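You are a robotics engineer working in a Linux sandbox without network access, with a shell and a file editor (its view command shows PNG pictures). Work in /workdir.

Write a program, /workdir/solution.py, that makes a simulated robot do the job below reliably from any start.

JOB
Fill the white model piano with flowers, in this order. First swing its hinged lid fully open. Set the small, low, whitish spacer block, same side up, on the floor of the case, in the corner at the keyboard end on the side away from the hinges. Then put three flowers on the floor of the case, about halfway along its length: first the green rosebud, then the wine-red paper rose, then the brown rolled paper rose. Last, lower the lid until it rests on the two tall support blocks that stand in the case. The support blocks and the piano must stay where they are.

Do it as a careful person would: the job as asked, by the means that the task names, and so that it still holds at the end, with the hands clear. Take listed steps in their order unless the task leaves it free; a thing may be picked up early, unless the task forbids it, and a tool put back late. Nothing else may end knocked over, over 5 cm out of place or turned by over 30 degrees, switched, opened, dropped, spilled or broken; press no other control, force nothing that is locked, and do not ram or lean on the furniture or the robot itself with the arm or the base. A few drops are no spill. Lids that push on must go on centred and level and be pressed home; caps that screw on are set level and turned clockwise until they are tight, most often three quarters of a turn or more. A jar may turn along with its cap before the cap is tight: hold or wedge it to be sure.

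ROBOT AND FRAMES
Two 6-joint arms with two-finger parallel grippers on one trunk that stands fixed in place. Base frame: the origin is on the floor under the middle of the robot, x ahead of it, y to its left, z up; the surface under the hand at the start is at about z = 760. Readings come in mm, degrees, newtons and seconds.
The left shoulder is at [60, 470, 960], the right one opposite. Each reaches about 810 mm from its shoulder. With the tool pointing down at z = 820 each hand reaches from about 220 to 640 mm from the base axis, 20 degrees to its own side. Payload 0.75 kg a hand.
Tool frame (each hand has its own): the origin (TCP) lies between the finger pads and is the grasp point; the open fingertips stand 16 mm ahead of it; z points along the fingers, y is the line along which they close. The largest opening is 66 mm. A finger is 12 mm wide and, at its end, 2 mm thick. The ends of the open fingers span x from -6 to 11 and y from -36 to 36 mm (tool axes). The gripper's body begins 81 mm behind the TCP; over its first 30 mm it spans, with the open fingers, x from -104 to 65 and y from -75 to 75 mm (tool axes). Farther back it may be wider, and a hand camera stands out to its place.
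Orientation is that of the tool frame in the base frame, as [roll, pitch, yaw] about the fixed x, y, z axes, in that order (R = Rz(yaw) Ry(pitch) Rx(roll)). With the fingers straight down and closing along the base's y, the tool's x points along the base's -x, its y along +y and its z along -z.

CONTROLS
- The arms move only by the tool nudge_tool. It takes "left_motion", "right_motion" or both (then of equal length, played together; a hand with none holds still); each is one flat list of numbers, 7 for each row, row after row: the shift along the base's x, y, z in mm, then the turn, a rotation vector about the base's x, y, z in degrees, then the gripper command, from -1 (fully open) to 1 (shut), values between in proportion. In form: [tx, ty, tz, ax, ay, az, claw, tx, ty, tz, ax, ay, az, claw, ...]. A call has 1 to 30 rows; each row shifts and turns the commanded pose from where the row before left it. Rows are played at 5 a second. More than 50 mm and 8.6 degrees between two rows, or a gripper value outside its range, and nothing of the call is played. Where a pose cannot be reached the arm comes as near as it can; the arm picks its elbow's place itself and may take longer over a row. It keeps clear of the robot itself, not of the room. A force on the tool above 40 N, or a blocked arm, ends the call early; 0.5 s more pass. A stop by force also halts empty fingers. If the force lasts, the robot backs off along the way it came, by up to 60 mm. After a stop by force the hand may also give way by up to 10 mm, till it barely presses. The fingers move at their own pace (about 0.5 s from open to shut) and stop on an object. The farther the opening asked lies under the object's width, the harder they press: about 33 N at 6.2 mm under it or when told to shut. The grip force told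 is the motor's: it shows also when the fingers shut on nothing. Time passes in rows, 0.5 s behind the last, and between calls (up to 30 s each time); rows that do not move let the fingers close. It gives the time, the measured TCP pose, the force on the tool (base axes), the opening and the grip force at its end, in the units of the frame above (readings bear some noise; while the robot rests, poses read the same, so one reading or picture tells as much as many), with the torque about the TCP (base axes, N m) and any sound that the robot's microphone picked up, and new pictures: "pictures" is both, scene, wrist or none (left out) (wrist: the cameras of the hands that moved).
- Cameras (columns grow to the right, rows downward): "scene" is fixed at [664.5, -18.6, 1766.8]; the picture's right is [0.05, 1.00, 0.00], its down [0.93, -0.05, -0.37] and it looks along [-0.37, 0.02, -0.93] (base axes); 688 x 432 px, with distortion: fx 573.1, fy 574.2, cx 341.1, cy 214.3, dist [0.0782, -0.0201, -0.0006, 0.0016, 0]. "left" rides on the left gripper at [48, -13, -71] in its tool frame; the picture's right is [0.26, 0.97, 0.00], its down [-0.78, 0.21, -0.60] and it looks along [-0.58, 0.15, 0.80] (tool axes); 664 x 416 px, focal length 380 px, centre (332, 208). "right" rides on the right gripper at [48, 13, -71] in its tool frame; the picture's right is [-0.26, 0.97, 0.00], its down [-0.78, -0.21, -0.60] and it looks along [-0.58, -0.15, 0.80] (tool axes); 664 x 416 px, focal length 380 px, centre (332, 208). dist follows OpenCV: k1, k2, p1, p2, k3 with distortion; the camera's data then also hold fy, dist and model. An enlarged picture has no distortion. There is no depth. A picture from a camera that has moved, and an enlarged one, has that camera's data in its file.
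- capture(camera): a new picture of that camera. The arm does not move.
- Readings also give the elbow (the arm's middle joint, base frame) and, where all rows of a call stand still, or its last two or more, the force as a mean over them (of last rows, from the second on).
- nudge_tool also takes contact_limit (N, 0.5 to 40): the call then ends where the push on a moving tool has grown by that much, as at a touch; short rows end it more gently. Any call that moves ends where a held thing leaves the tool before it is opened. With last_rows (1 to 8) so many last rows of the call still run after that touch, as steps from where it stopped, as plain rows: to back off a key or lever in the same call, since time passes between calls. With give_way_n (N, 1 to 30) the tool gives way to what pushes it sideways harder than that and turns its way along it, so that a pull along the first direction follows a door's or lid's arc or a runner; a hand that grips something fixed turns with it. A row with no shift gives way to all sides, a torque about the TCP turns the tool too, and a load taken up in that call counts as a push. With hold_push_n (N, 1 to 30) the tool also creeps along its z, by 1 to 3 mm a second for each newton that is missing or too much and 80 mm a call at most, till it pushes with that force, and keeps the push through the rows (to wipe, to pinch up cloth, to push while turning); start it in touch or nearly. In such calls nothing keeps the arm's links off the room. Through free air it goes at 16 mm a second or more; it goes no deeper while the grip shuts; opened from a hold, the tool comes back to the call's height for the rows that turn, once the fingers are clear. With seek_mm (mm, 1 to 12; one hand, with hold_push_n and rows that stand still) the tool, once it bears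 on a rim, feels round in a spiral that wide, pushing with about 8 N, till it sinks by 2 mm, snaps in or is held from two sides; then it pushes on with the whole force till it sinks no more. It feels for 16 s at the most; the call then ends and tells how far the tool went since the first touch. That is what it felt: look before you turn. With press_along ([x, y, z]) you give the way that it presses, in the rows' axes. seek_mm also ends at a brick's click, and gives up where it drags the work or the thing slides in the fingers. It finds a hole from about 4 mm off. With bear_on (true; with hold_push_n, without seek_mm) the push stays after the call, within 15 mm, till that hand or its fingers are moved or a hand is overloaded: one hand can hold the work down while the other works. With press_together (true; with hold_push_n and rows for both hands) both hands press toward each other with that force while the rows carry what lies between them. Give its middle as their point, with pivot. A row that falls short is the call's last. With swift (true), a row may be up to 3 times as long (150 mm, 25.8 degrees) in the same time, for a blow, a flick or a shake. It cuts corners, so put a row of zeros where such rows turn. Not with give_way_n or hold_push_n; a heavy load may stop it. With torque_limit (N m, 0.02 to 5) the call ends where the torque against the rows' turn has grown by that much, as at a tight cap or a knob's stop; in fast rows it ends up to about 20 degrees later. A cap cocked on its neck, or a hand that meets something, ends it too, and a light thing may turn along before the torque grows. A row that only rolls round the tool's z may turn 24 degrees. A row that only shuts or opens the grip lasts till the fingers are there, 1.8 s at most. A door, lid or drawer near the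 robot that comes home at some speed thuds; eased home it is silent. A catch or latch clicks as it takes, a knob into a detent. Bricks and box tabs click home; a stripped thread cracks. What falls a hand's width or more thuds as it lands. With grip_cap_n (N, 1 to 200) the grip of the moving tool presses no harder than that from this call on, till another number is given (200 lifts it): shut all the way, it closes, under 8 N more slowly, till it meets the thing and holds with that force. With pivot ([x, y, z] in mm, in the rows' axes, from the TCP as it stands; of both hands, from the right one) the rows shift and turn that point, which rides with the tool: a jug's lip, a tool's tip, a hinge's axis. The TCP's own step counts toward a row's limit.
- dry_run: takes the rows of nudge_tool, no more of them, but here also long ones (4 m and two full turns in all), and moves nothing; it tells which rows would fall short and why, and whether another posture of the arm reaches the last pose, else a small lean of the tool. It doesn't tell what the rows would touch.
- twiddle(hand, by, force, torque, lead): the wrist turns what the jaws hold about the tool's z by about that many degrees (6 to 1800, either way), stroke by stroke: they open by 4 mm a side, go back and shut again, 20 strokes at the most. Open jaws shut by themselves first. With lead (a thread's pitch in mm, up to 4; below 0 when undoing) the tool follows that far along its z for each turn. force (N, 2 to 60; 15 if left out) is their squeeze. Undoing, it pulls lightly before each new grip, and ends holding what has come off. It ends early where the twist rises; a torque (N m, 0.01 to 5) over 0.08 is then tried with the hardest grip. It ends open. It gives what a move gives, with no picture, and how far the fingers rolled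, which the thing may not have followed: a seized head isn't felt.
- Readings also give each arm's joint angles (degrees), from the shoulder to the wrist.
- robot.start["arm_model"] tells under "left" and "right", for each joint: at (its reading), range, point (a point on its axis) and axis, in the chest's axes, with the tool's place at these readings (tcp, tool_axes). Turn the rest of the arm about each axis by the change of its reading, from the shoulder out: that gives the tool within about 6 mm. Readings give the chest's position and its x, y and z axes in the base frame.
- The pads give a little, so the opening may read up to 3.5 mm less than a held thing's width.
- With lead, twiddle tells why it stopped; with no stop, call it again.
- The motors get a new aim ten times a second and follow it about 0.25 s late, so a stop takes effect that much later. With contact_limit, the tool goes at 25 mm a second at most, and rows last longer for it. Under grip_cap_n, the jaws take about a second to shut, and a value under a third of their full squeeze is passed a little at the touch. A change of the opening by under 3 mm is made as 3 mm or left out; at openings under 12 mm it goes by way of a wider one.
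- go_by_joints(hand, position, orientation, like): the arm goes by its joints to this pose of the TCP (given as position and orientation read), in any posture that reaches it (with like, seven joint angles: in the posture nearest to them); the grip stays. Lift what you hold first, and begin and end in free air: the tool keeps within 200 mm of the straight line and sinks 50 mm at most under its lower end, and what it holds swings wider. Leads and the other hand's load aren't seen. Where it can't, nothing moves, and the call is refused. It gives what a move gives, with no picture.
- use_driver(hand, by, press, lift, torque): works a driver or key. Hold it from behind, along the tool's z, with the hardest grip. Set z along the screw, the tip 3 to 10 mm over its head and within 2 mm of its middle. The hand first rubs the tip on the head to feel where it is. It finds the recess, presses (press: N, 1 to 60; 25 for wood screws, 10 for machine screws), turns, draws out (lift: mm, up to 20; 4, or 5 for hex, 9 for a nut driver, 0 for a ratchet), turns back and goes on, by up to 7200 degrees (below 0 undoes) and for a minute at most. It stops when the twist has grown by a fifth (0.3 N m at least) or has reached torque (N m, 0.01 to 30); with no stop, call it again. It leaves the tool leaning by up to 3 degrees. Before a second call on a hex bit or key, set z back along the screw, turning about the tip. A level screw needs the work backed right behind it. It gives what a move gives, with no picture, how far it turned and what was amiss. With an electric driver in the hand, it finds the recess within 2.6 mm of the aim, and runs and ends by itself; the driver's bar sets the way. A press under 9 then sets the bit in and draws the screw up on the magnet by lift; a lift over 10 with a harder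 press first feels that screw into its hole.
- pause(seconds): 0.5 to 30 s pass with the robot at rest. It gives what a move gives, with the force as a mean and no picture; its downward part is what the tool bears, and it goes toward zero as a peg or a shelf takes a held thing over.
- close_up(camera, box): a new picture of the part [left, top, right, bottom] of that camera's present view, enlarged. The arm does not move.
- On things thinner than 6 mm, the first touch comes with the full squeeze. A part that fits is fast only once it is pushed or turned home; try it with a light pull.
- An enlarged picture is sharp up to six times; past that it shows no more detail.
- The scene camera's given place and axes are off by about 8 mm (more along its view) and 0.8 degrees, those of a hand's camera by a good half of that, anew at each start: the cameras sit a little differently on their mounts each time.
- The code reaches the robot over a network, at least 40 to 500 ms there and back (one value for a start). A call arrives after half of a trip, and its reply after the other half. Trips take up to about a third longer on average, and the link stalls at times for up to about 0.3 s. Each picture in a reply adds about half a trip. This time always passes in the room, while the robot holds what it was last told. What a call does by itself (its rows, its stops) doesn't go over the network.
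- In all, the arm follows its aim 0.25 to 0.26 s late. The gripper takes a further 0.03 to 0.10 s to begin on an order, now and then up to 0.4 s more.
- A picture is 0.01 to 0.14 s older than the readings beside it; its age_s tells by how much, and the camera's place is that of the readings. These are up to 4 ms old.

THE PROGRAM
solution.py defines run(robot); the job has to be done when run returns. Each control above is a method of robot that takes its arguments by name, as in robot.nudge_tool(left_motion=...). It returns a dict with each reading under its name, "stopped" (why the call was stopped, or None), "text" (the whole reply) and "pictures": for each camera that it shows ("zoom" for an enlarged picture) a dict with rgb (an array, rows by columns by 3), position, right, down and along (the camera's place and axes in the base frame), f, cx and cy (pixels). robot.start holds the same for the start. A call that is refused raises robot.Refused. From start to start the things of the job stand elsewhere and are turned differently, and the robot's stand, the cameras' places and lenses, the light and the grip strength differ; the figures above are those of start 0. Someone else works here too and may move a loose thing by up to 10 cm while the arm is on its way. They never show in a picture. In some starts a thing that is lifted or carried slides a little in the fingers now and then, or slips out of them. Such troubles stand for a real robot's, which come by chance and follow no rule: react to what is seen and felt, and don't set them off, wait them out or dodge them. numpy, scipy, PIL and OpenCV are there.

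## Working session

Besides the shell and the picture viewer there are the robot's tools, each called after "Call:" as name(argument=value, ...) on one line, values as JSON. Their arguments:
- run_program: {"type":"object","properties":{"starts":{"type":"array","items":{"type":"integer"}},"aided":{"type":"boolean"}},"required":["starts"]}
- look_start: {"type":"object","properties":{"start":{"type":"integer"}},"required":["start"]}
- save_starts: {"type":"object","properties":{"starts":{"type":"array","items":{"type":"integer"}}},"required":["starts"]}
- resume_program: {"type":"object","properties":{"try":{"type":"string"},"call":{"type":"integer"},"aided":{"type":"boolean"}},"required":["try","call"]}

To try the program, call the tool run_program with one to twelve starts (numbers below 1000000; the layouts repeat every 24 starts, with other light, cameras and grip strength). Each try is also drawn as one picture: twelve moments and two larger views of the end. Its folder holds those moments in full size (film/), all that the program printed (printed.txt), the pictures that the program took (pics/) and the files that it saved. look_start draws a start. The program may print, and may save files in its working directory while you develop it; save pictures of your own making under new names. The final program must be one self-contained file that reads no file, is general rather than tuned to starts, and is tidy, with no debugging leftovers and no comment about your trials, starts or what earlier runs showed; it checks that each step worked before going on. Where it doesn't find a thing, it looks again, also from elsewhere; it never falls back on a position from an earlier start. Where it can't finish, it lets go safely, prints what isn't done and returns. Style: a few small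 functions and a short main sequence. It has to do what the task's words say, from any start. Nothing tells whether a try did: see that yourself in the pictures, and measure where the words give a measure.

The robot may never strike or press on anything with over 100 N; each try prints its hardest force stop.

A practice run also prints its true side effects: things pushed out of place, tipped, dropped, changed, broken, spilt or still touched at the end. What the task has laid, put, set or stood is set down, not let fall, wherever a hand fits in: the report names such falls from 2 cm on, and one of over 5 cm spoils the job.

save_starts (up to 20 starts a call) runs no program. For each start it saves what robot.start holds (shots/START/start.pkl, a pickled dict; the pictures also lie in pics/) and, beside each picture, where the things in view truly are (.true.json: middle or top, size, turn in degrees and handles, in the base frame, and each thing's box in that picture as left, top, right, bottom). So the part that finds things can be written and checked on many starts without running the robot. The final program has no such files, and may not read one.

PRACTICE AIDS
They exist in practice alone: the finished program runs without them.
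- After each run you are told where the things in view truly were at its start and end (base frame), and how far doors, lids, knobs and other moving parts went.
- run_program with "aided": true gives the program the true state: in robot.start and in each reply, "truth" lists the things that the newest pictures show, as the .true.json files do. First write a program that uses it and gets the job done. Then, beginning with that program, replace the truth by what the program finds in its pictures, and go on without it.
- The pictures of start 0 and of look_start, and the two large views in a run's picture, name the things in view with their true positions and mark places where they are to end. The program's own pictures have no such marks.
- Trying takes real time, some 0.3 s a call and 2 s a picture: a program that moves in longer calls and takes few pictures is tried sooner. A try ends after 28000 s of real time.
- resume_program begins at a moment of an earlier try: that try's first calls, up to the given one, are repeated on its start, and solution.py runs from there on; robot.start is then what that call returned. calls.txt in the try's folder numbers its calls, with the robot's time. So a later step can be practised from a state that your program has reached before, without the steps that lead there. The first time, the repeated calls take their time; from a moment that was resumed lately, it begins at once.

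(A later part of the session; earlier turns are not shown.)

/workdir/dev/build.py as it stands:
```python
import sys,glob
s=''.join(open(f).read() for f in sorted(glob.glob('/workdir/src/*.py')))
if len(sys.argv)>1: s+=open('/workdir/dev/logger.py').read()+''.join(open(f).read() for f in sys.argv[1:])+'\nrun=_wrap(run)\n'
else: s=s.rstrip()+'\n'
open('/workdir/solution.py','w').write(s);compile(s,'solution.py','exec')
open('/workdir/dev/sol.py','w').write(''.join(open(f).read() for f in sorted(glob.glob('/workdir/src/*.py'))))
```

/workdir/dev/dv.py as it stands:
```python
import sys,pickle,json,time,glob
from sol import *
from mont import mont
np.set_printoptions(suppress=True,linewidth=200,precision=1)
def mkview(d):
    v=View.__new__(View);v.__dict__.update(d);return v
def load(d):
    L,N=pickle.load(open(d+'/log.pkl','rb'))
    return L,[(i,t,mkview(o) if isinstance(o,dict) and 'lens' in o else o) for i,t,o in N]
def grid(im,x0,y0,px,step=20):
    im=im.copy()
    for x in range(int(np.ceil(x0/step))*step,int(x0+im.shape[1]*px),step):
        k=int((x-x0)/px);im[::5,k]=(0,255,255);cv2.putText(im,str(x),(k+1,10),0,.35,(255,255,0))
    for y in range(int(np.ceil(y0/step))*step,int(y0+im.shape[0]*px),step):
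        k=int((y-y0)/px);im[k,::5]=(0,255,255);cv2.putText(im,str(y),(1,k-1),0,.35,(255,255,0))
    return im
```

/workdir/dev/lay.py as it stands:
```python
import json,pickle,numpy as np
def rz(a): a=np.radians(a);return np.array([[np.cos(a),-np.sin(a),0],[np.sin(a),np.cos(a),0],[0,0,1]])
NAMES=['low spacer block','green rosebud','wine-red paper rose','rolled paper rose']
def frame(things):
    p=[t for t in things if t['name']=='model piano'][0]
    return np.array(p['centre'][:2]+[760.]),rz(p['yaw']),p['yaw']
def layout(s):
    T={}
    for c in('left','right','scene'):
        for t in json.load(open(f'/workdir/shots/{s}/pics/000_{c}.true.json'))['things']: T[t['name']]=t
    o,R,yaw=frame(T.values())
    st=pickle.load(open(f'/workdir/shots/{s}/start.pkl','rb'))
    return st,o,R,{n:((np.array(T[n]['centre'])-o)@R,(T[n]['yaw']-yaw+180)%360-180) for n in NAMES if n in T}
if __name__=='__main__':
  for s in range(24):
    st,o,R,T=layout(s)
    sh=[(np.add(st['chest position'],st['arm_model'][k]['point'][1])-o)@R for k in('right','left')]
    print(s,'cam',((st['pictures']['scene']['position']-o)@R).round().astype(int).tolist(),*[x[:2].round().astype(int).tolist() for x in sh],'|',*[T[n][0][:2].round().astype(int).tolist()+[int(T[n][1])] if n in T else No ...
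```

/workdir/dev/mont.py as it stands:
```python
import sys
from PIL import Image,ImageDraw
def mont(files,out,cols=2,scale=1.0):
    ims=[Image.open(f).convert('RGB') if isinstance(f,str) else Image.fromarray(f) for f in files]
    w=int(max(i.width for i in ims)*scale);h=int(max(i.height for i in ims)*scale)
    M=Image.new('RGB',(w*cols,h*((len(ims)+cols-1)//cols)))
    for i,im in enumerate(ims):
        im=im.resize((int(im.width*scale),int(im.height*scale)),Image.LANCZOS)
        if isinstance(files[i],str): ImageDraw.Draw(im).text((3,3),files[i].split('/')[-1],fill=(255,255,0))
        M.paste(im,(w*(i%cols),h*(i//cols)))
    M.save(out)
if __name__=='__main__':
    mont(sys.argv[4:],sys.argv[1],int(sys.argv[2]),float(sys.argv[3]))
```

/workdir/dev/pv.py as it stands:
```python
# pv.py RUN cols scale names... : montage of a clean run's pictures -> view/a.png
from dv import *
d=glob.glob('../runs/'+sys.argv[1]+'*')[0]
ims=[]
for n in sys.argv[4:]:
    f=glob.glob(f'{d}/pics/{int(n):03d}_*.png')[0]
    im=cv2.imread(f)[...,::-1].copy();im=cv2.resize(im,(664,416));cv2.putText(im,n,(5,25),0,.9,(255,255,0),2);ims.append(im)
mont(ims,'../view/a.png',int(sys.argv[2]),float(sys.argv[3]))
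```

View /workdir/view/a.png

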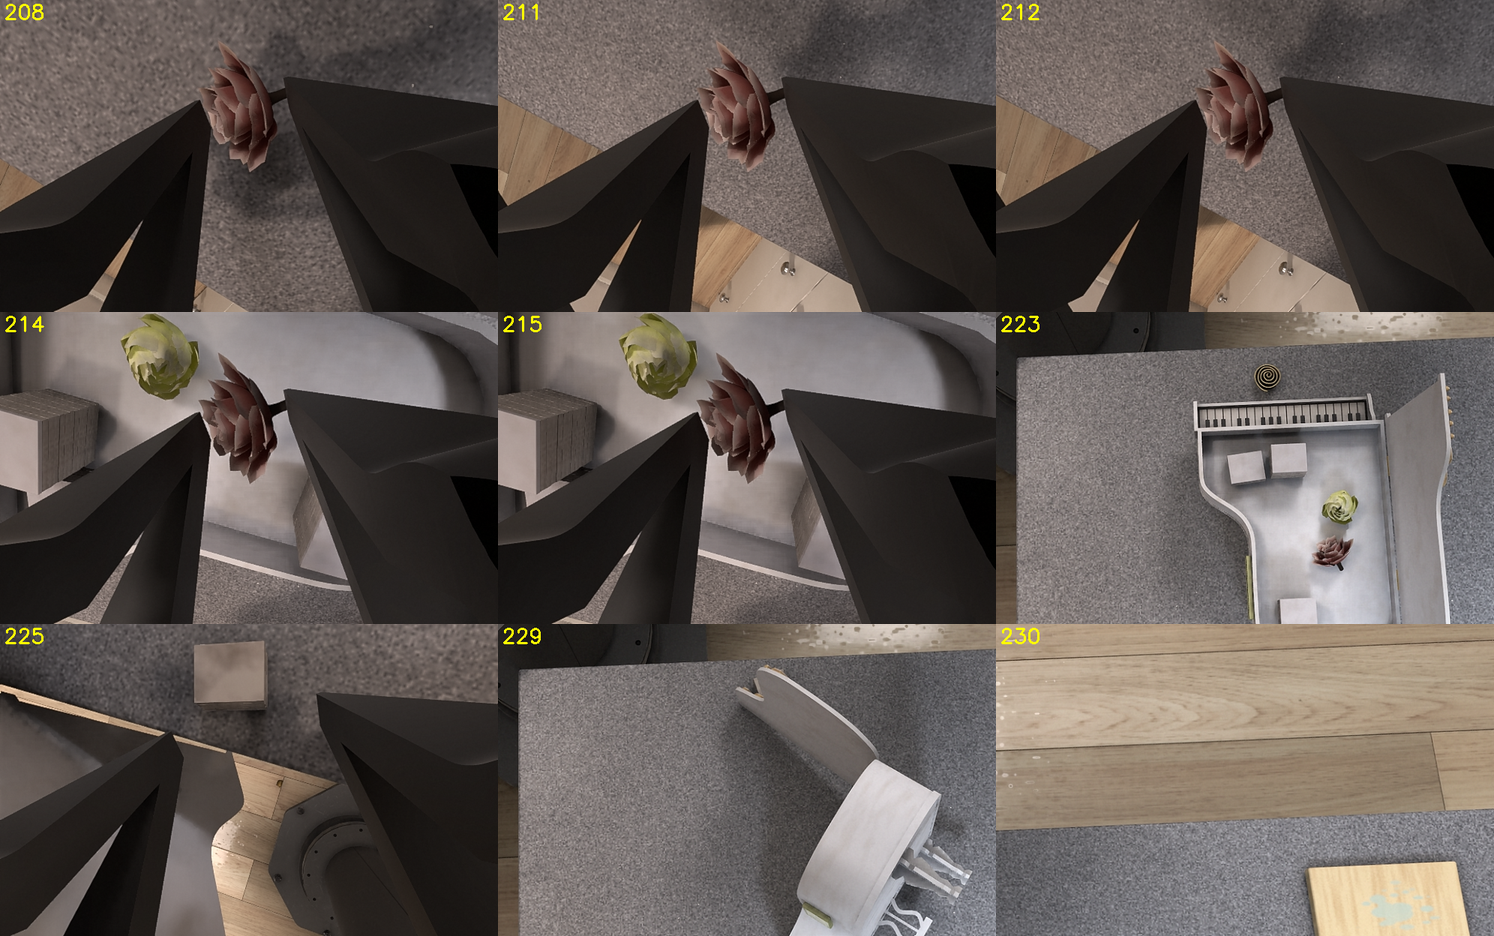

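```bash
cd /workdir/dev && cat ../runs/058_start246/pics/225_right.json; echo; sed -n 180,197p ../runs/058_start246/calls.txt | tr '\n' ';'; ls ../runs/058_start246/film; cat trace.py; ls
```

```text
{"position": [336.8, 10.1, 895.3], "right": [-0.5188, -0.8447, -0.1318], "down": [-0.8548, 0.515, 0.0638], "along": [0.014, 0.1457, -0.9892], "f": 379.6, "cx": 332.0, "cy": 208.0, "age_s": 0.034}
180 308.5 s nudge_tool;181 310.3 s nudge_tool;182 314.1 s nudge_tool;183 314.8 s nudge_tool;184 316.6 s nudge_tool;185 319.7 s nudge_tool;186 321.2 s nudge_tool;187 323.4 s nudge_tool;188 324.6 s nudge_tool;189 327.3 s nudge_tool;190 331.9 s nudge_tool;191 332.0 s close_up;192 340.7 s nudge_tool;193 341.5 s nudge_tool;194 344.7 s nudge_tool;195 350.9 s nudge_tool;196 350.9 s close_up;197 351.2 s close_up;00_0s.png
01_40s.png
02_66s.png
03_117s.png
04_171s.png
05_248s.png
06_308s.png
07_430s.png
08_599s.png
09_786s.png
10_875s.png
11_1024s.png

# ---- dev trace
print=lambda *a:(_b.print(*a),say('PRINT',*a))
_N={SPACER:'low spacer block',BUD:'green rosebud',RED:'wine-red paper rose',ROLLED:'rolled paper rose'}
def _true(kind):
    for l in _LOG[::-1]:
        for t in l[2].get('truth') or []:
            if t['name']==_N[kind]:
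                p=[t for t in _LOG[0][2]['truth'] if t['name']=='model piano'][0]
                return f"TRUE {(np.array(t['centre'])-[*p['centre'][:2],760])@about_z(np.radians(p['yaw']))} tilt {t['tilt']}"
    return ''
def _show(o):
    if isinstance(o,Kind): return o.name[:6]
    if isinstance(o,Thing): return f'{o.foot} {o.yaw:.0f} {_true(o.kind)}'
    if isinstance(o,Hold): return f'{o.foot} yaw {o.yaw:.0f} lean {o.lean} open {o.opening:.0f} room {o.room:.1f}'
    if isinstance(o,Arm): return o.side
    if isinstance(o,(float,np.floating)): return f'{o:.2f}'
    if isinstance(o,(bool,np.bool_,int)) or o is None: return str(o)
    if type(o) is tuple: return ' '.join(map(_show,o))
    return ''
def _trace(f,when=lambda:True):
    def g(*a,**k):
        t=_time.process_time();r=f(*a,**k)
        if when(): say(f.__name__,_show(a),'->',_show(r),f'({_time.process_time()-t:.0f}s)')
        return r
    return g
import sys as _sys
_from=lambda *n:(lambda:_sys._getframe(2).f_code.co_name in n)
for _n in('find','look_by_hand','free_hand','survey','bring_near'): setattr(Job,_n,_trace(getattr(Job,_n)))
Job.match=_trace(Job.match,_from('close_in'));Arm.find_mount=_trace(Arm.find_mount)
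plan_grasp=_trace(plan_grasp,_from('close_in'));best_release=_trace(best_release,_from('set_down'));lid_angle_in=_trace(lid_angle_in)
__pycache__
build.py
c1.py
c2.py
c3.py
c4.py
c5.py
c6.py
c7.py
c8.py
d1.py
d2.py
d3.py
dv.py
e1.py
e2.py
e9.py
ed.py
f1.py
f2.py
fm.py
g1.py
h1.py
h2.py
kin.py
l1.py
l2.py
l3.py
l4.py
l5.py
lay.py
lib.py
logger.py
m2.sh
m5.py
mc.npy
mc.py
mc2.py
mc2.sh
mc3.py
mc4.py
mock.py
mont.py
p1.py
p10.npy
p10.py
p11.py
p2.py
p3.py
p4.py
p9.py
pv.py
q1.py
q2.py
q3.py
r1.py
r10.py
r11.py
r2.py
r3.py
r4.py
r5.py
r6.py
r7.py
r8.py
r9.py
s1.py
s2.py
show.sh
sol.py
src_015
src_023
src_037
src_044
src_047
src_048
src_050
src_051
src_052
src_054
src_056
src_058
t1.py
t2.py
t3.py
t4.py
t5.py
t6.py
t7.py
t8.py
t9.py
trace.py
truev.py
truth.py
v1.py
v2.py
v3.py
x1.py
x10.py
x11.py
x12.py
x13.py
x14.py
x15.py
x16.py
x17.py
x18.py
x19.py
x2.py
x20.py
x21.py
x22.py
x23.py
x3.py
x4.py
x5.py
x6.py
x7.py
x8.py
x9.py
```

```bash
cd /workdir/dev && ls ../runs/058_start243/pics/*.png | xargs -n1 basename | sed 's/.png//' | tr '\n' ' '
```

```text
000_left 000_right 000_scene 004_scene 005_zoom 006_zoom 007_zoom 008_zoom 009_zoom 010_zoom 012_zoom 013_zoom 014_zoom 015_zoom 017_zoom 018_zoom 020_zoom 021_zoom 022_zoom 024_zoom 027_left 030_left 033_left 041_left 045_left 048_left 057_zoom 058_zoom 059_zoom 060_zoom 078_zoom 079_zoom 080_zoom 081_zoom 083_right 086_right 088_right 096_right 099_right 106_zoom 107_zoom 110_right 117_right 119_right 126_zoom 127_zoom 130_right 201_right 204_right 205_right 207_right 208_right 215_zoom 216_zoom 218_right 226_right 230_right 232_right 240_zoom 241_zoom 242_zoom 254_zoom 255_zoom 269_zoom 270_zoom 283_zoom 284_zoom 296_zoom 297_zoom 309_zoom 310_zoom 323_zoom 324_zoom 338_zoom 339_zoom 352_zoom 
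```

```bash
cd /workdir/dev; python3 pv.py 058_start243 4 0.6 005 057 078 106 126 130 201 215 218 226 230 232 240 242 254 255
```

```text
(no output)
```

View /workdir/view/a.png

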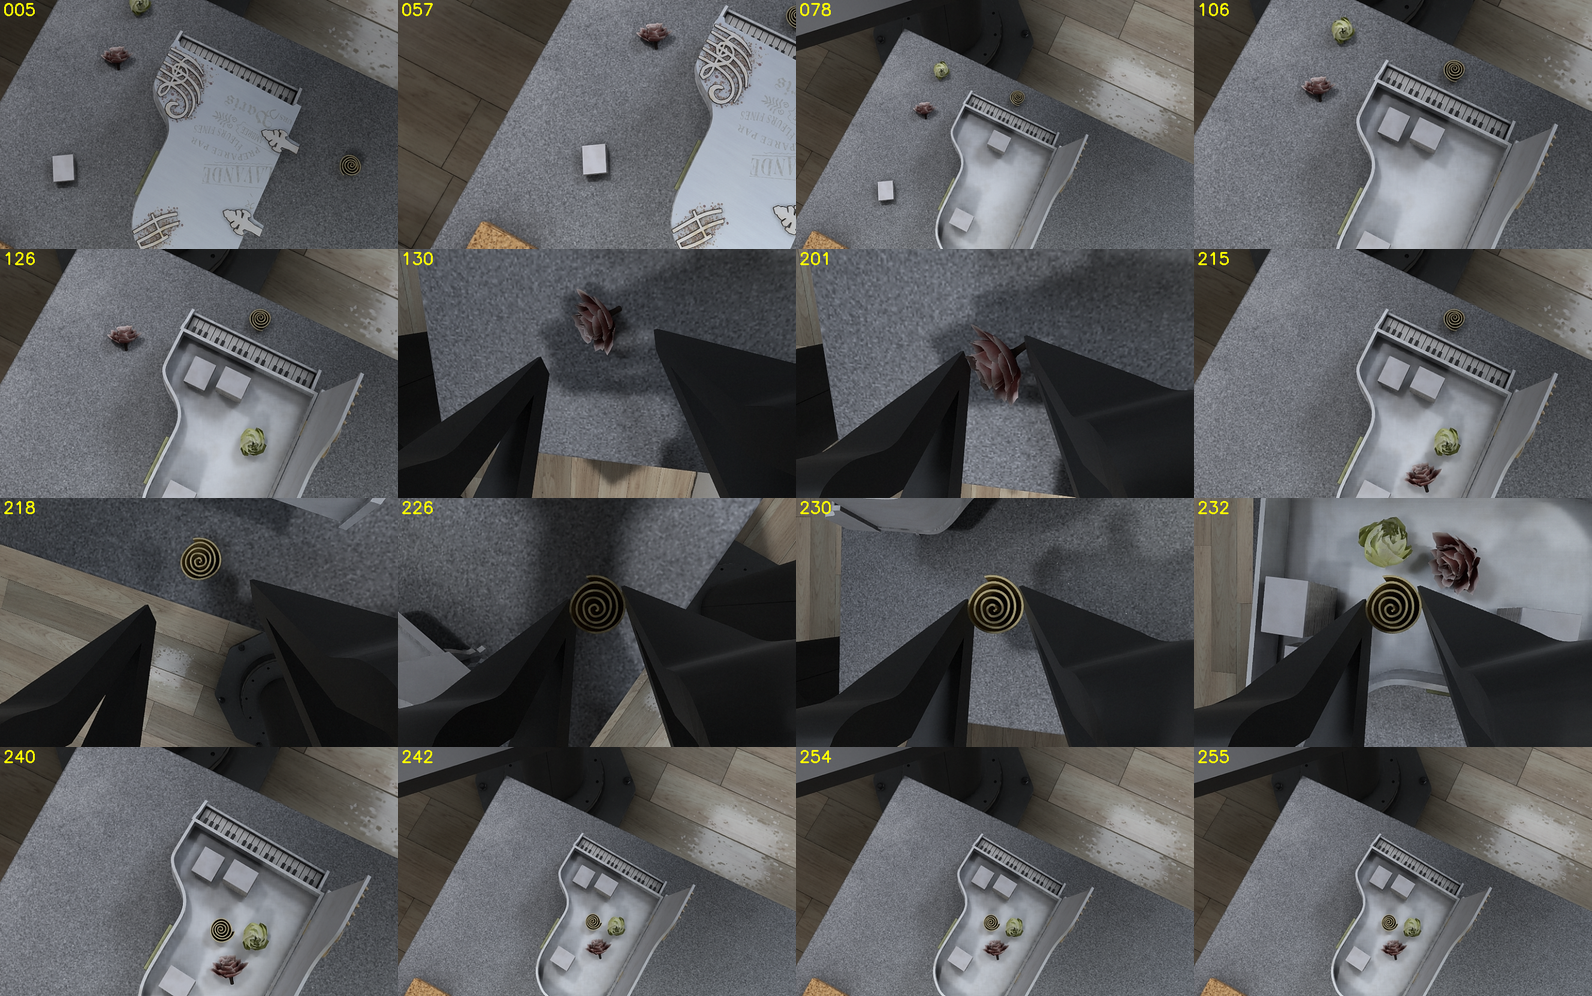

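```bash
cd /workdir && diff -r dev/src_056 src; cat dev/logger.py; cat dev/show.sh; cat dev/e1.py | head -50; python3 dev/build.py dev/trace.py
```

```text
diff -r dev/src_056/10_base.py src/10_base.py
11c11
< from itertools import accumulate, islice, product
---
> from itertools import accumulate, chain, islice, product
diff -r dev/src_056/60_job.py src/60_job.py
106c106
<                               key=lambda pair: pair[0])
---
>                               key=lambda pair: pair[0], default=(0, None))
121c121,122
<         last = self.things[kind].foot if kind in self.things else np.zeros(3)
---
>         last, stray = (self.things[kind].foot, 200) if kind in self.things else (np.zeros(3), 340)
>         feet = [foot for foot in self.spots() if np.linalg.norm(foot - last) < stray]
132c133
<             if self.look_for(kind, [f for f in self.spots() if np.linalg.norm(f - view.place) < 300], 0.6, view):
---
>             if self.look_for(kind, [foot for foot in feet if np.linalg.norm(foot - view.place) < 300], 0.6, view):
229c230
<         """Set a thing down anew on the table, where the main hand can take it well."""
---
>         """Set a thing down anew on the table: where the main hand can take it well, or else nearer to an arm."""
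233,235c234,237
<             feet = (foot for foot in self.bare_feet(thing.foot, kind) if foot[0] > 0
<                     and np.linalg.norm(foot - arm.shoulder) < 730 and self.at_hand(thing._replace(foot=foot)))
<             for foot in islice(feet, 0, 200, 2):
---
>             handy = (foot for foot in self.bare_feet(thing.foot, kind) if foot[0] > 0
>                      and np.linalg.norm(foot - arm.shoulder) < 730 and self.at_hand(thing._replace(foot=foot)))
>             nearer = self.bare_feet(thing.foot + 100 * unit(at_height(arm.shoulder - thing.foot, 0)), kind)
>             for foot in chain(islice(handy, 0, 200, 2), islice(nearer, 0, 200, 20)):
242c244
<         for kind in KINDS:
---
>         for kind in KINDS * 2:

# ---- dev logger
import pickle as _pickle, traceback as _tb, builtins as _b, time as _time
np.set_printoptions(suppress=True,linewidth=200,precision=1)
_OUT=open('out.txt','w');_LOG=[];_NOTES=[]
def say(*a): _b.print(f'[{len(_LOG)-1}]',*a,file=_OUT,flush=True)
def keep(tag,obj): _NOTES.append((len(_LOG)-1,tag,dict(obj.__dict__) if isinstance(obj,View) else obj))
class _Rec:
    def __init__(s,r): s._r=r;s.start=r.start;s.Refused=r.Refused;_LOG.append(('start',{},r.start))
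    def __getattr__(s,n):
        def f(**k):
            r=getattr(s._r,n)(**k);_LOG.append((n,k,r))
            x=[l for l in r['text'].split('\n') if not l.startswith(('stops so far','stopped in','left_','right_','chest','time','left joints','right joints')) and 'times; it has' not in l and l.strip()]
            if x and n!='capture': say('TEXT',x)
            return r
        return f
_learn=Arm.learn
def _l(s,view,j):
    p=s.pose(j)[0];c=view.place.copy();ok=_learn(s,view,j)
    say('  look',s.side,ok,'cam surprise',view.place-c,'tip',s.pose(j)[0],'moved',s.pose(j)[0]-p,'res',s.camera(j,s.errors)[0]-view.place);keep('wrist',view);return ok
Arm.learn=_l
_look_at=Scene.look_at
def _la(s,*a,**k):
    v=_look_at(s,*a,**k);keep('zoom',v);return v
Scene.look_at=_la
_follow=Arm.follow
def _f(s,path,*a,**k):
    try: _follow(s,path,*a,**k)
    finally: say('  move',s.side,len(path),'to',s.pose(path[-1])[0],'err',s.pose()[0]-s.pose(path[-1])[0],'q',np.degrees(s.joints).round(),'F',_LOG[-1][2].get(s.side+'_ft_force'),'w',s.width)
Arm.follow=_f
def _wrap(fn):
    def run(robot):
        t=_time.time()
        try: fn(_Rec(robot))
        except Exception: say(_tb.format_exc());raise
        finally: say('real',round(_time.time()-t),'cpu',round(_time.process_time()));_pickle.dump((_LOG,_NOTES),open('log.pkl','wb'))
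    return run
# show.sh RUNDIRGLOB [from] [to] [all]
cd /workdir; for d in runs/$1; do echo "== $d"; awk -v a=${2:-0} -v b=${3:-9999} '{n=substr($1,2)+0} n>=a&&n<=b' $d/out.txt | { [ -n "$4" ] && cat || grep -v '  move\|  look'; } | grep -v "TEXT \['stop" | sed 's/(right hand)//; s/; the commanded pose is now the measured one//; s/TRUE/T/; s/ (.s)$//; s/  */ /g' | awk '/plan_grasp/{sub(/plan_grasp.*->/,"plan ->")}1' | cut -c1-170; done | grep -v "out of reach" | head -${N:-70}
"""replay Scene() from a log; frame error against truth"""
from dv import *
import sol
class Replay:
    def __init__(s,L): s.L=L;s.start=L[0][2];s.i=0
    def nxt(s,n):
        while s.L[s.i][0]!=n: s.i+=1
        s.i+=1;return s.L[s.i-1][2]
    def capture(s,**k): return s.nxt('capture')
    def close_up(s,**k): return s.nxt('close_up')
def overlay(v,ang=12):
    im=cv2.resize(v.rgb,None,fx=2,fy=2,interpolation=cv2.INTER_CUBIC)
    for x,y in (v.project(lid_edge(ang,4)[0])*2+.5).round().astype(int): cv2.circle(im,(x,y),1,(255,0,0),-1)
    return im
if __name__=='__main__':
  ims=[]
  for d in sorted(glob.glob('../runs/01[45]_*')):
    L,N=load(d);r=Replay(L)
    w=View(r.capture()['pictures']['scene']);tp,ta=w.place,w.axes
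    o,ax=search_piano(w);v=View(r.close_up()['pictures']['zoom'],(tp-o)@ax,ta@ax)
    p=[t for t in L[0][2]['truth'] if t['name']=='model piano'][0]
    p0=v.place.copy();sh=align_to_lid(v)
    print(d[8:],'coarse',o[:2]-p['centre'][:2],round(np.degrees(np.arctan2(ax[1,0],ax[0,0]))),'share %.2f'%sh,'cam',v.place,'moved',v.place-p0)
    if d.endswith(('t4','t5')): ims.append(overlay(v))
  mont(ims,'../view/a.png',1,.9)
```

Call:
run_program(starts=[243,246], aided=true)

```text
start 243: the program ran to its end; ended at 566 s after 281 calls; force stops 0; side effects: none; picture: runs/059_start243/film.png
truly, at the start (base frame, mm): piano lid middle [499.0, -68.0, 873.0], turned to 11.9 degrees (shut 12.0, open 96.0); low spacer block middle [448.0, -224.0, 768.0], turned 167.0 degrees; piano case front corner top [415.0, -68.0, 835.0], turned -135.0 degrees; green rosebud middle [288.0, -83.0, 773.0], turned 94.0 degrees; piano case top [513.0, -57.0, 835.0], turned -135.0 degrees; wine-red paper rose middle [344.0, -129.0, 774.0], turned -21.0 degrees; rolled paper rose middle [551.0, 86.0, 768.0], turned 123.0 degrees; tall support block middle [530.0, -124.0, 853.0], turned -135.0 degrees; model piano middle [488.0, -78.0, 808.0], turned -135.0 degrees; sanding block middle [530.0, -361.0, 775.0], turned -45.0 degrees
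truly, at the end (base frame, mm): piano lid middle [499.0, -68.0, 873.0], turned to 11.9 degrees (shut 12.0, open 96.0); piano case top [513.0, -57.0, 835.0], turned -135.0 degrees; rolled paper rose middle [488.0, -72.0, 843.0], turned -158.0 degrees; sanding block middle [530.0, -361.0, 775.0], turned -45.0 degrees; piece of cream muslin middle [449.0, -721.0, 860.0], its own corners [[473.0, -599.0, 861.0], [329.0, -734.0, 861.0], [422.0, -838.0, 861.0], [566.0, -703.0, 861.0]], 100% lying open; sponge middle [647.0, -484.0, 776.0]
truly, parts that move: piano lid turns from 12 (shut) to 96 (open) degrees: 11.9 at the start, 11.9 to 96 on the way, 11.9 at the end

start 246: the program ran to its end; ended at 408 s after 212 calls; force stops 0; side effects: none; picture: runs/059_start246/film.png
truly, at the start (base frame, mm): piano lid middle [499.0, -68.0, 873.0], turned to 11.9 degrees (shut 12.0, open 96.0); low spacer block middle [451.0, -214.0, 768.0], turned -98.0 degrees; green rosebud middle [308.0, -98.0, 773.0], turned 13.0 degrees; piano case top [513.0, -57.0, 835.0], turned -135.0 degrees; wine-red paper rose middle [393.0, -181.0, 774.0], turned -1.0 degrees; rolled paper rose middle [410.0, 82.0, 768.0], turned 98.0 degrees; tall support block middle [445.0, -38.0, 853.0], turned -135.0 degrees; tall support block middle [530.0, -124.0, 853.0], turned -135.0 degrees; model piano middle [488.0, -78.0, 808.0], turned -135.0 degrees; sanding block middle [530.0, -361.0, 775.0], turned -45.0 degrees
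truly, at the end (base frame, mm): piano lid middle [499.0, -68.0, 873.0], turned to 11.9 degrees (shut 12.0, open 96.0); piano case top [513.0, -57.0, 835.0], turned -135.0 degrees; rolled paper rose middle [482.0, -66.0, 843.0], turned -160.0 degrees; piece of cream muslin middle [449.0, -721.0, 860.0], its own corners [[473.0, -599.0, 861.0], [329.0, -734.0, 861.0], [422.0, -838.0, 861.0], [566.0, -703.0, 861.0]], 100% lying open; sanding block middle [530.0, -361.0, 775.0], turned -45.0 degrees; sponge middle [647.0, -484.0, 776.0]
truly, parts that move: piano lid turns from 12 (shut) to 96 (open) degrees: 11.9 at the start, 11.9 to 96 on the way, 11.9 at the end
```

```bash
cd /workdir; for s in 243 246; do grep -n -E "plan_grasp|best_release|bring_near" runs/059_start$s/out.txt | sed 's/TRUE.*->/->/' | cut -c1-190; done; for s in 243 246; do n=$(grep -n "plan_grasp" runs/059_start$s/out.txt | tail -1 | cut -d: -f1); sed -n "$((n)),$((n+14))p" runs/059_start$s/out.txt | cut -c1-200; done; cat dev/dv.py; cat dev/p1.py | head -30; cat runs/058_start243/pics/218_right.json
```

```text
14:[23] plan_grasp left  [-160.3  -72.6    0. ] 42 -> [-160.3  -72.6    0. ] yaw 42 lean -20 open 44 room 18.0 (0s)
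22:[30] best_release left  rolled  -20 30.80 -> [  10. -155.    0.] yaw 60 lean -20 open 31 room 9.0 (0s)
32:[40] bring_near  rolled -> None (8s)
56:[65] plan_grasp right  [131.  75.   0.] 122 -> [131.  75.   0.] yaw 212 lean 0 open 48 room 18.0 (0s)
64:[72] best_release right  spacer  0 34.80 -> [ 37. -55.  75.] yaw 0 lean 0 open 35 room 2.8 (0s)
75:[83] plan_grasp right  [ 143.5 -136.4    0. ] -63 -> [ 143.5 -136.4    0. ] yaw 237 lean -25 open 46 room 10.7 (1s)
84:[91] best_release right  green   -25 33.20 -> [-39. -18.  75.] yaw -150 lean -25 open 33 room 6.2 (0s)
100:[107] plan_grasp right  [137.7 -65.4   0. ] 31 -> [137.7 -65.4   0. ] yaw 196 lean -20 open 50 room 15.3 (1s)
113:[233] best_release right  wine-r  -20 31.90 -> [-35.  22.  75.] yaw -150 lean -20 open 32 room 4.2 (0s)
126:[246] plan_grasp right  [  11.8 -153.8    0. ] 74 -> [  11.8 -153.8    0. ] yaw 299 lean 30 open 44 room 13.5 (1s)
134:[253] best_release right  rolled  30 31.90 -> [-4. -4. 75.] yaw 0 lean 30 open 32 room 8.4 (0s)
14:[29] plan_grasp left  [ -59.5 -170.2    0. ] 78 -> [ -59.5 -170.2    0. ] yaw 423 lean -20 open 44 room 18.0 (0s)
23:[38] best_release left  rolled  -20 32.00 -> [  10. -155.    0.] yaw 60 lean -20 open 32 room 9.0 (0s)
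31:[46] bring_near  rolled -> None (7s)
53:[66] plan_grasp right  [120.7  69.9   0. ] 36 -> [120.7  69.9   0. ] yaw 216 lean -5 open 44 room 14.6 (0s)
61:[73] best_release right  spacer  -5 30.00 -> [ 41. -55.  75.] yaw 0 lean -5 open 30 room 4.4 (0s)
73:[84] plan_grasp right  [ 140.8 -111.2    0. ] 49 -> [ 140.8 -111.2    0. ] yaw 214 lean -25 open 46 room 18.0 (1s)
81:[91] best_release right  green   -25 31.20 -> [-39. -18.  75.] yaw -150 lean -25 open 31 room 7.1 (0s)
93:[102] plan_grasp right  [140.3   5.7   0. ] 52 -> [140.3   5.7   0. ] yaw 232 lean -15 open 49 room 18.0 (1s)
103:[163] best_release right  wine-r  -15 35.40 -> [-31.  26.  75.] yaw -150 lean -15 open 35 room 4.3 (0s)
116:[176] plan_grasp right  [  11.7 -157.     0. ] 32 -> [  11.7 -157.     0. ] yaw 287 lean 20 open 44 room 15.8 (1s)
126:[185] best_release right  rolled  20 32.30 -> [ -4. -12.  75.] yaw 30 lean 20 open 32 room 5.3 (0s)
[246] plan_grasp right  [  11.8 -153.8    0. ] 74 TRUE [  11.3 -152.7    8. ] tilt 0  -> [  11.8 -153.8    0. ] yaw 299 lean 30 open 44 room 13.5 (1s)
[247]   move right 21 to [  22.6 -172.9   45.5] err [ 0.7 -4.  -0.2] q [ 70.  54.  54. -31.  75.  93.] F [-5.4, -13.1, -1.8] w 43.8
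[248]   look right True cam surprise [0.7 0.7 0.2] tip [  23.7 -176.8   45.9] moved [0.5 0.1 0.4] res [-0.3 -0.2 -0.2]
[248] match   rolled  -> 0.96 [  10.6 -151.5    0. ] -66 TRUE [  11.3 -152.7    8. ] tilt 0 (0s)
[249]   move right 3 to [  17.8 -164.6   30.7] err [ 0.8 -0.7 -2.5] q [ 68.  56.  54. -31.  73.  93.] F [1.2, 3.1, -0.7] w 43.8
[250]   move right 5 to [  11.1 -152.8    7.4] err [-1.   1.1  2.6] q [ 67.  58.  53. -32.  71.  93.] F [-4.2, -12.5, -0.5] w 43.8
[251]   move right 1 to [  11.5 -153.5    8.8] err [ 0.  -0.4  0.2] q [ 67.  58.  53. -32.  71.  93.] F [0.4, 0.4, -0.3] w 43.8
[253]   move right 5 to [  10.9 -152.4   31.5] err [ 1.3  0.6 -7.1] q [ 67.  56.  54. -32.  72.  92.] F [5.8, 11.6, -4.3] w 22.9
[253] best_release right  rolled  30 31.90 -> [-4. -4. 75.] yaw 0 lean 30 open 32 room 8.4 (0s)
[254]   move right 3 to [  35. -148.   30.] err [-2.3 -0.8  3.3] q [ 68.  56.  52. -30.  80. 104.] F [3.6, 7.9, 0.5] w 22.9
[255]   look right True cam surprise [ 0.4  0.3 -0.2] tip [  32.9 -148.8   33.3] moved [0.2 0.  0. ] res [-0.2 -0.2 -0. ]
[256]   move right 7 to [ 122. -140.   30.] err [-1.5 -0.8  0.7] q [ 66.  53.  58. -18.  95. 143.] F [7.8, 18.9, -1.8] w 22.9
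[257]   look right True cam surprise [-0.2  0.4  0.3] tip [ 120.5 -140.8   30.8] moved [-0.1  0.1  0.2] res [-0.  -0.2 -0.1]
[258]   move right 25 to [122.   -0.  115.5] err [-1.4  1.8  2.1] q [ 40.  11. 115.   6.  27. -12.] F [6.1, 4.5, 1.7] w 22.9
[259]   look right True cam surprise [-0.3 -0.6 -0.1] tip [120.6   1.5 117.6] moved [-0.  -0.2  0.1] res [0.2 0.3 0.1]
[176] plan_grasp right  [  11.7 -157.     0. ] 32 TRUE [  12.7 -157.     8. ] tilt 0  -> [  11.7 -157.     0. ] yaw 287 lean 20 open 44 room 15.8 (1s)
[177]   move right 21 to [  16.1 -171.2   48.3] err [-3.1 -2.4 -2.5] q [ 66.  60.  39. -18.  83.  98.] F [-5.2, -10.7, -2.2] w 44.4
[178]   look right True cam surprise [-0.2  0.4 -0.1] tip [  12.8 -173.4   46.2] moved [-0.2  0.1  0.2] res [-0.  -0.1  0. ]
[178] match   rolled  -> 0.99 [  11.5 -154.1    0. ] -84 TRUE [  12.7 -157.     8. ] tilt 0 (0s)
[179]   move right 2 to [  14.3 -163.7   32.3] err [ 4.6  2.9 -9.6] q [ 65.  60.  44. -19.  80.  99.] F [11.1, 23.3, -2.6] w 44.4
[180]   move right 2 to [  14.3 -163.7   32.3] err [0.3 1.4 0.5] q [ 65.  60.  42. -19.  81.  99.] F [0.2, 1.7, -1.7] w 44.4
[181]   move right 5 to [  11.5 -154.9    7. ] err [ 0.6 -0.2  2.1] q [ 64.  61.  44. -19.  77.  99.] F [-0.2, 0.4, -1.5] w 44.4
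[182]   move right 1 to [  11.4 -154.6    6. ] err [-1.  -0.   4.2] q [ 64.  62.  43. -19.  78.  99.] F [-8.0, -15.8, -0.1] w 44.4
[183]   move right 1 to [  11.4 -154.6    6. ] err [ 0.6  0.1 -0.1] q [ 64.  62.  44. -19.  77.  99.] F [8.0, 14.5, -1.2] w 44.4
[185]   move right 6 to [  11.4 -154.6   31. ] err [ 0.7 -0.  -1.2] q [ 64.  60.  43. -19.  80.  98.] F [-2.3, -3.9, -2.1] w 23.3
[185] best_release right  rolled  20 32.30 -> [ -4. -12.  75.] yaw 30 lean 20 open 32 room 5.3 (0s)
[186]   move right 3 to [  35. -148.   30.] err [ 1.4 -0.6 -3.2] q [ 64.  59.  46. -18.  84. 114.] F [-7.4, -16.3, -1.9] w 23.3
[187]   look right True cam surprise [0.1 0.1 0.3] tip [  36.2 -148.8   27.4] moved [ 0.1 -0.1  0.4] res [-0.  -0.1 -0.1]
[189]   move right 27 to [ 122. -140.   30.] err [-0.2  0.6 -1. ] q [ 53.  28. 104.  23.  34. -52.] F [-1.1, -0.5, -1.8] w 23.3
[190]   look right True cam surprise [0.2 0.1 0.2] tip [ 121.7 -139.3   29. ] moved [ 0.1  0.1 -0.1] res [-0.1  0.  -0.2]
import sys,pickle,json,time,glob
from sol import *
from mont import mont
np.set_printoptions(suppress=True,linewidth=200,precision=1)
def mkview(d):
    v=View.__new__(View);v.__dict__.update(d);return v
def load(d):
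    L,N=pickle.load(open(d+'/log.pkl','rb'))
    return L,[(i,t,mkview(o) if isinstance(o,dict) and 'lens' in o else o) for i,t,o in N]
def grid(im,x0,y0,px,step=20):
    im=im.copy()
    for x in range(int(np.ceil(x0/step))*step,int(x0+im.shape[1]*px),step):
        k=int((x-x0)/px);im[::5,k]=(0,255,255);cv2.putText(im,str(x),(k+1,10),0,.35,(255,255,0))
    for y in range(int(np.ceil(y0/step))*step,int(y0+im.shape[0]*px),step):
        k=int((y-y0)/px);im[k,::5]=(0,255,255);cv2.putText(im,str(y),(1,k-1),0,.35,(255,255,0))
    return im
from dv import *
from lay import layout,NAMES
from types import SimpleNamespace as NS
def arms(s):
    st,o,R,T=layout(s)
    rob=NS(start=st);sc=NS(base_place=-o@R,base_axes=R.T)
    A=[Arm(rob,k) for k in('right','left')]
    for a in A:a.enter(sc)
    th={k:Thing(k,at_height(T[n][0],0),T[n][1]+(90 if k is RED else 0)) for k,n in zip((SPACER,BUD,RED,ROLLED),NAMES)}
    plat=sc.base_place+np.array([(190,y,z) for y in range(-400,400,10) for z in(840,865,890)])@sc.base_axes.T
    return A,th,plat
def yl(pose):
    a=pose[1]@np.diag([1.,-1,-1]);return np.round(Rotation.from_matrix(a).as_euler('ZYX',degrees=True)[:2]).astype(int).tolist()
if __name__=='__main__':
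  for s in range(24):
    A,th,plat=arms(s);out=[]
    for lid in(12,96):
        P=np.vstack([piano_points(lid),plat])
        G=[g for g in grasps(A[1],P,th[ROLLED])]
        g=max(G,key=lambda g:min(g[0],12)-.1*abs(g[1])) if G else None
        out.append(g and (round(g[0]),yl(g[3]),np.degrees(A[1].solve(*g[3])).round().astype(int).tolist()))
    print(s,th[ROLLED].foot[:2].round(),*out,len(list(grasps(A[0],P,th[ROLLED]))))
  print(len(P))
{"position": [341.0, 15.9, 903.4], "right": [-0.45, -0.8878, -0.0965], "down": [-0.8928, 0.4498, 0.0249], "along": [0.0212, 0.0973, -0.995], "f": 379.6, "cx": 332.0, "cy": 208.0, "age_s": 0.112}
```

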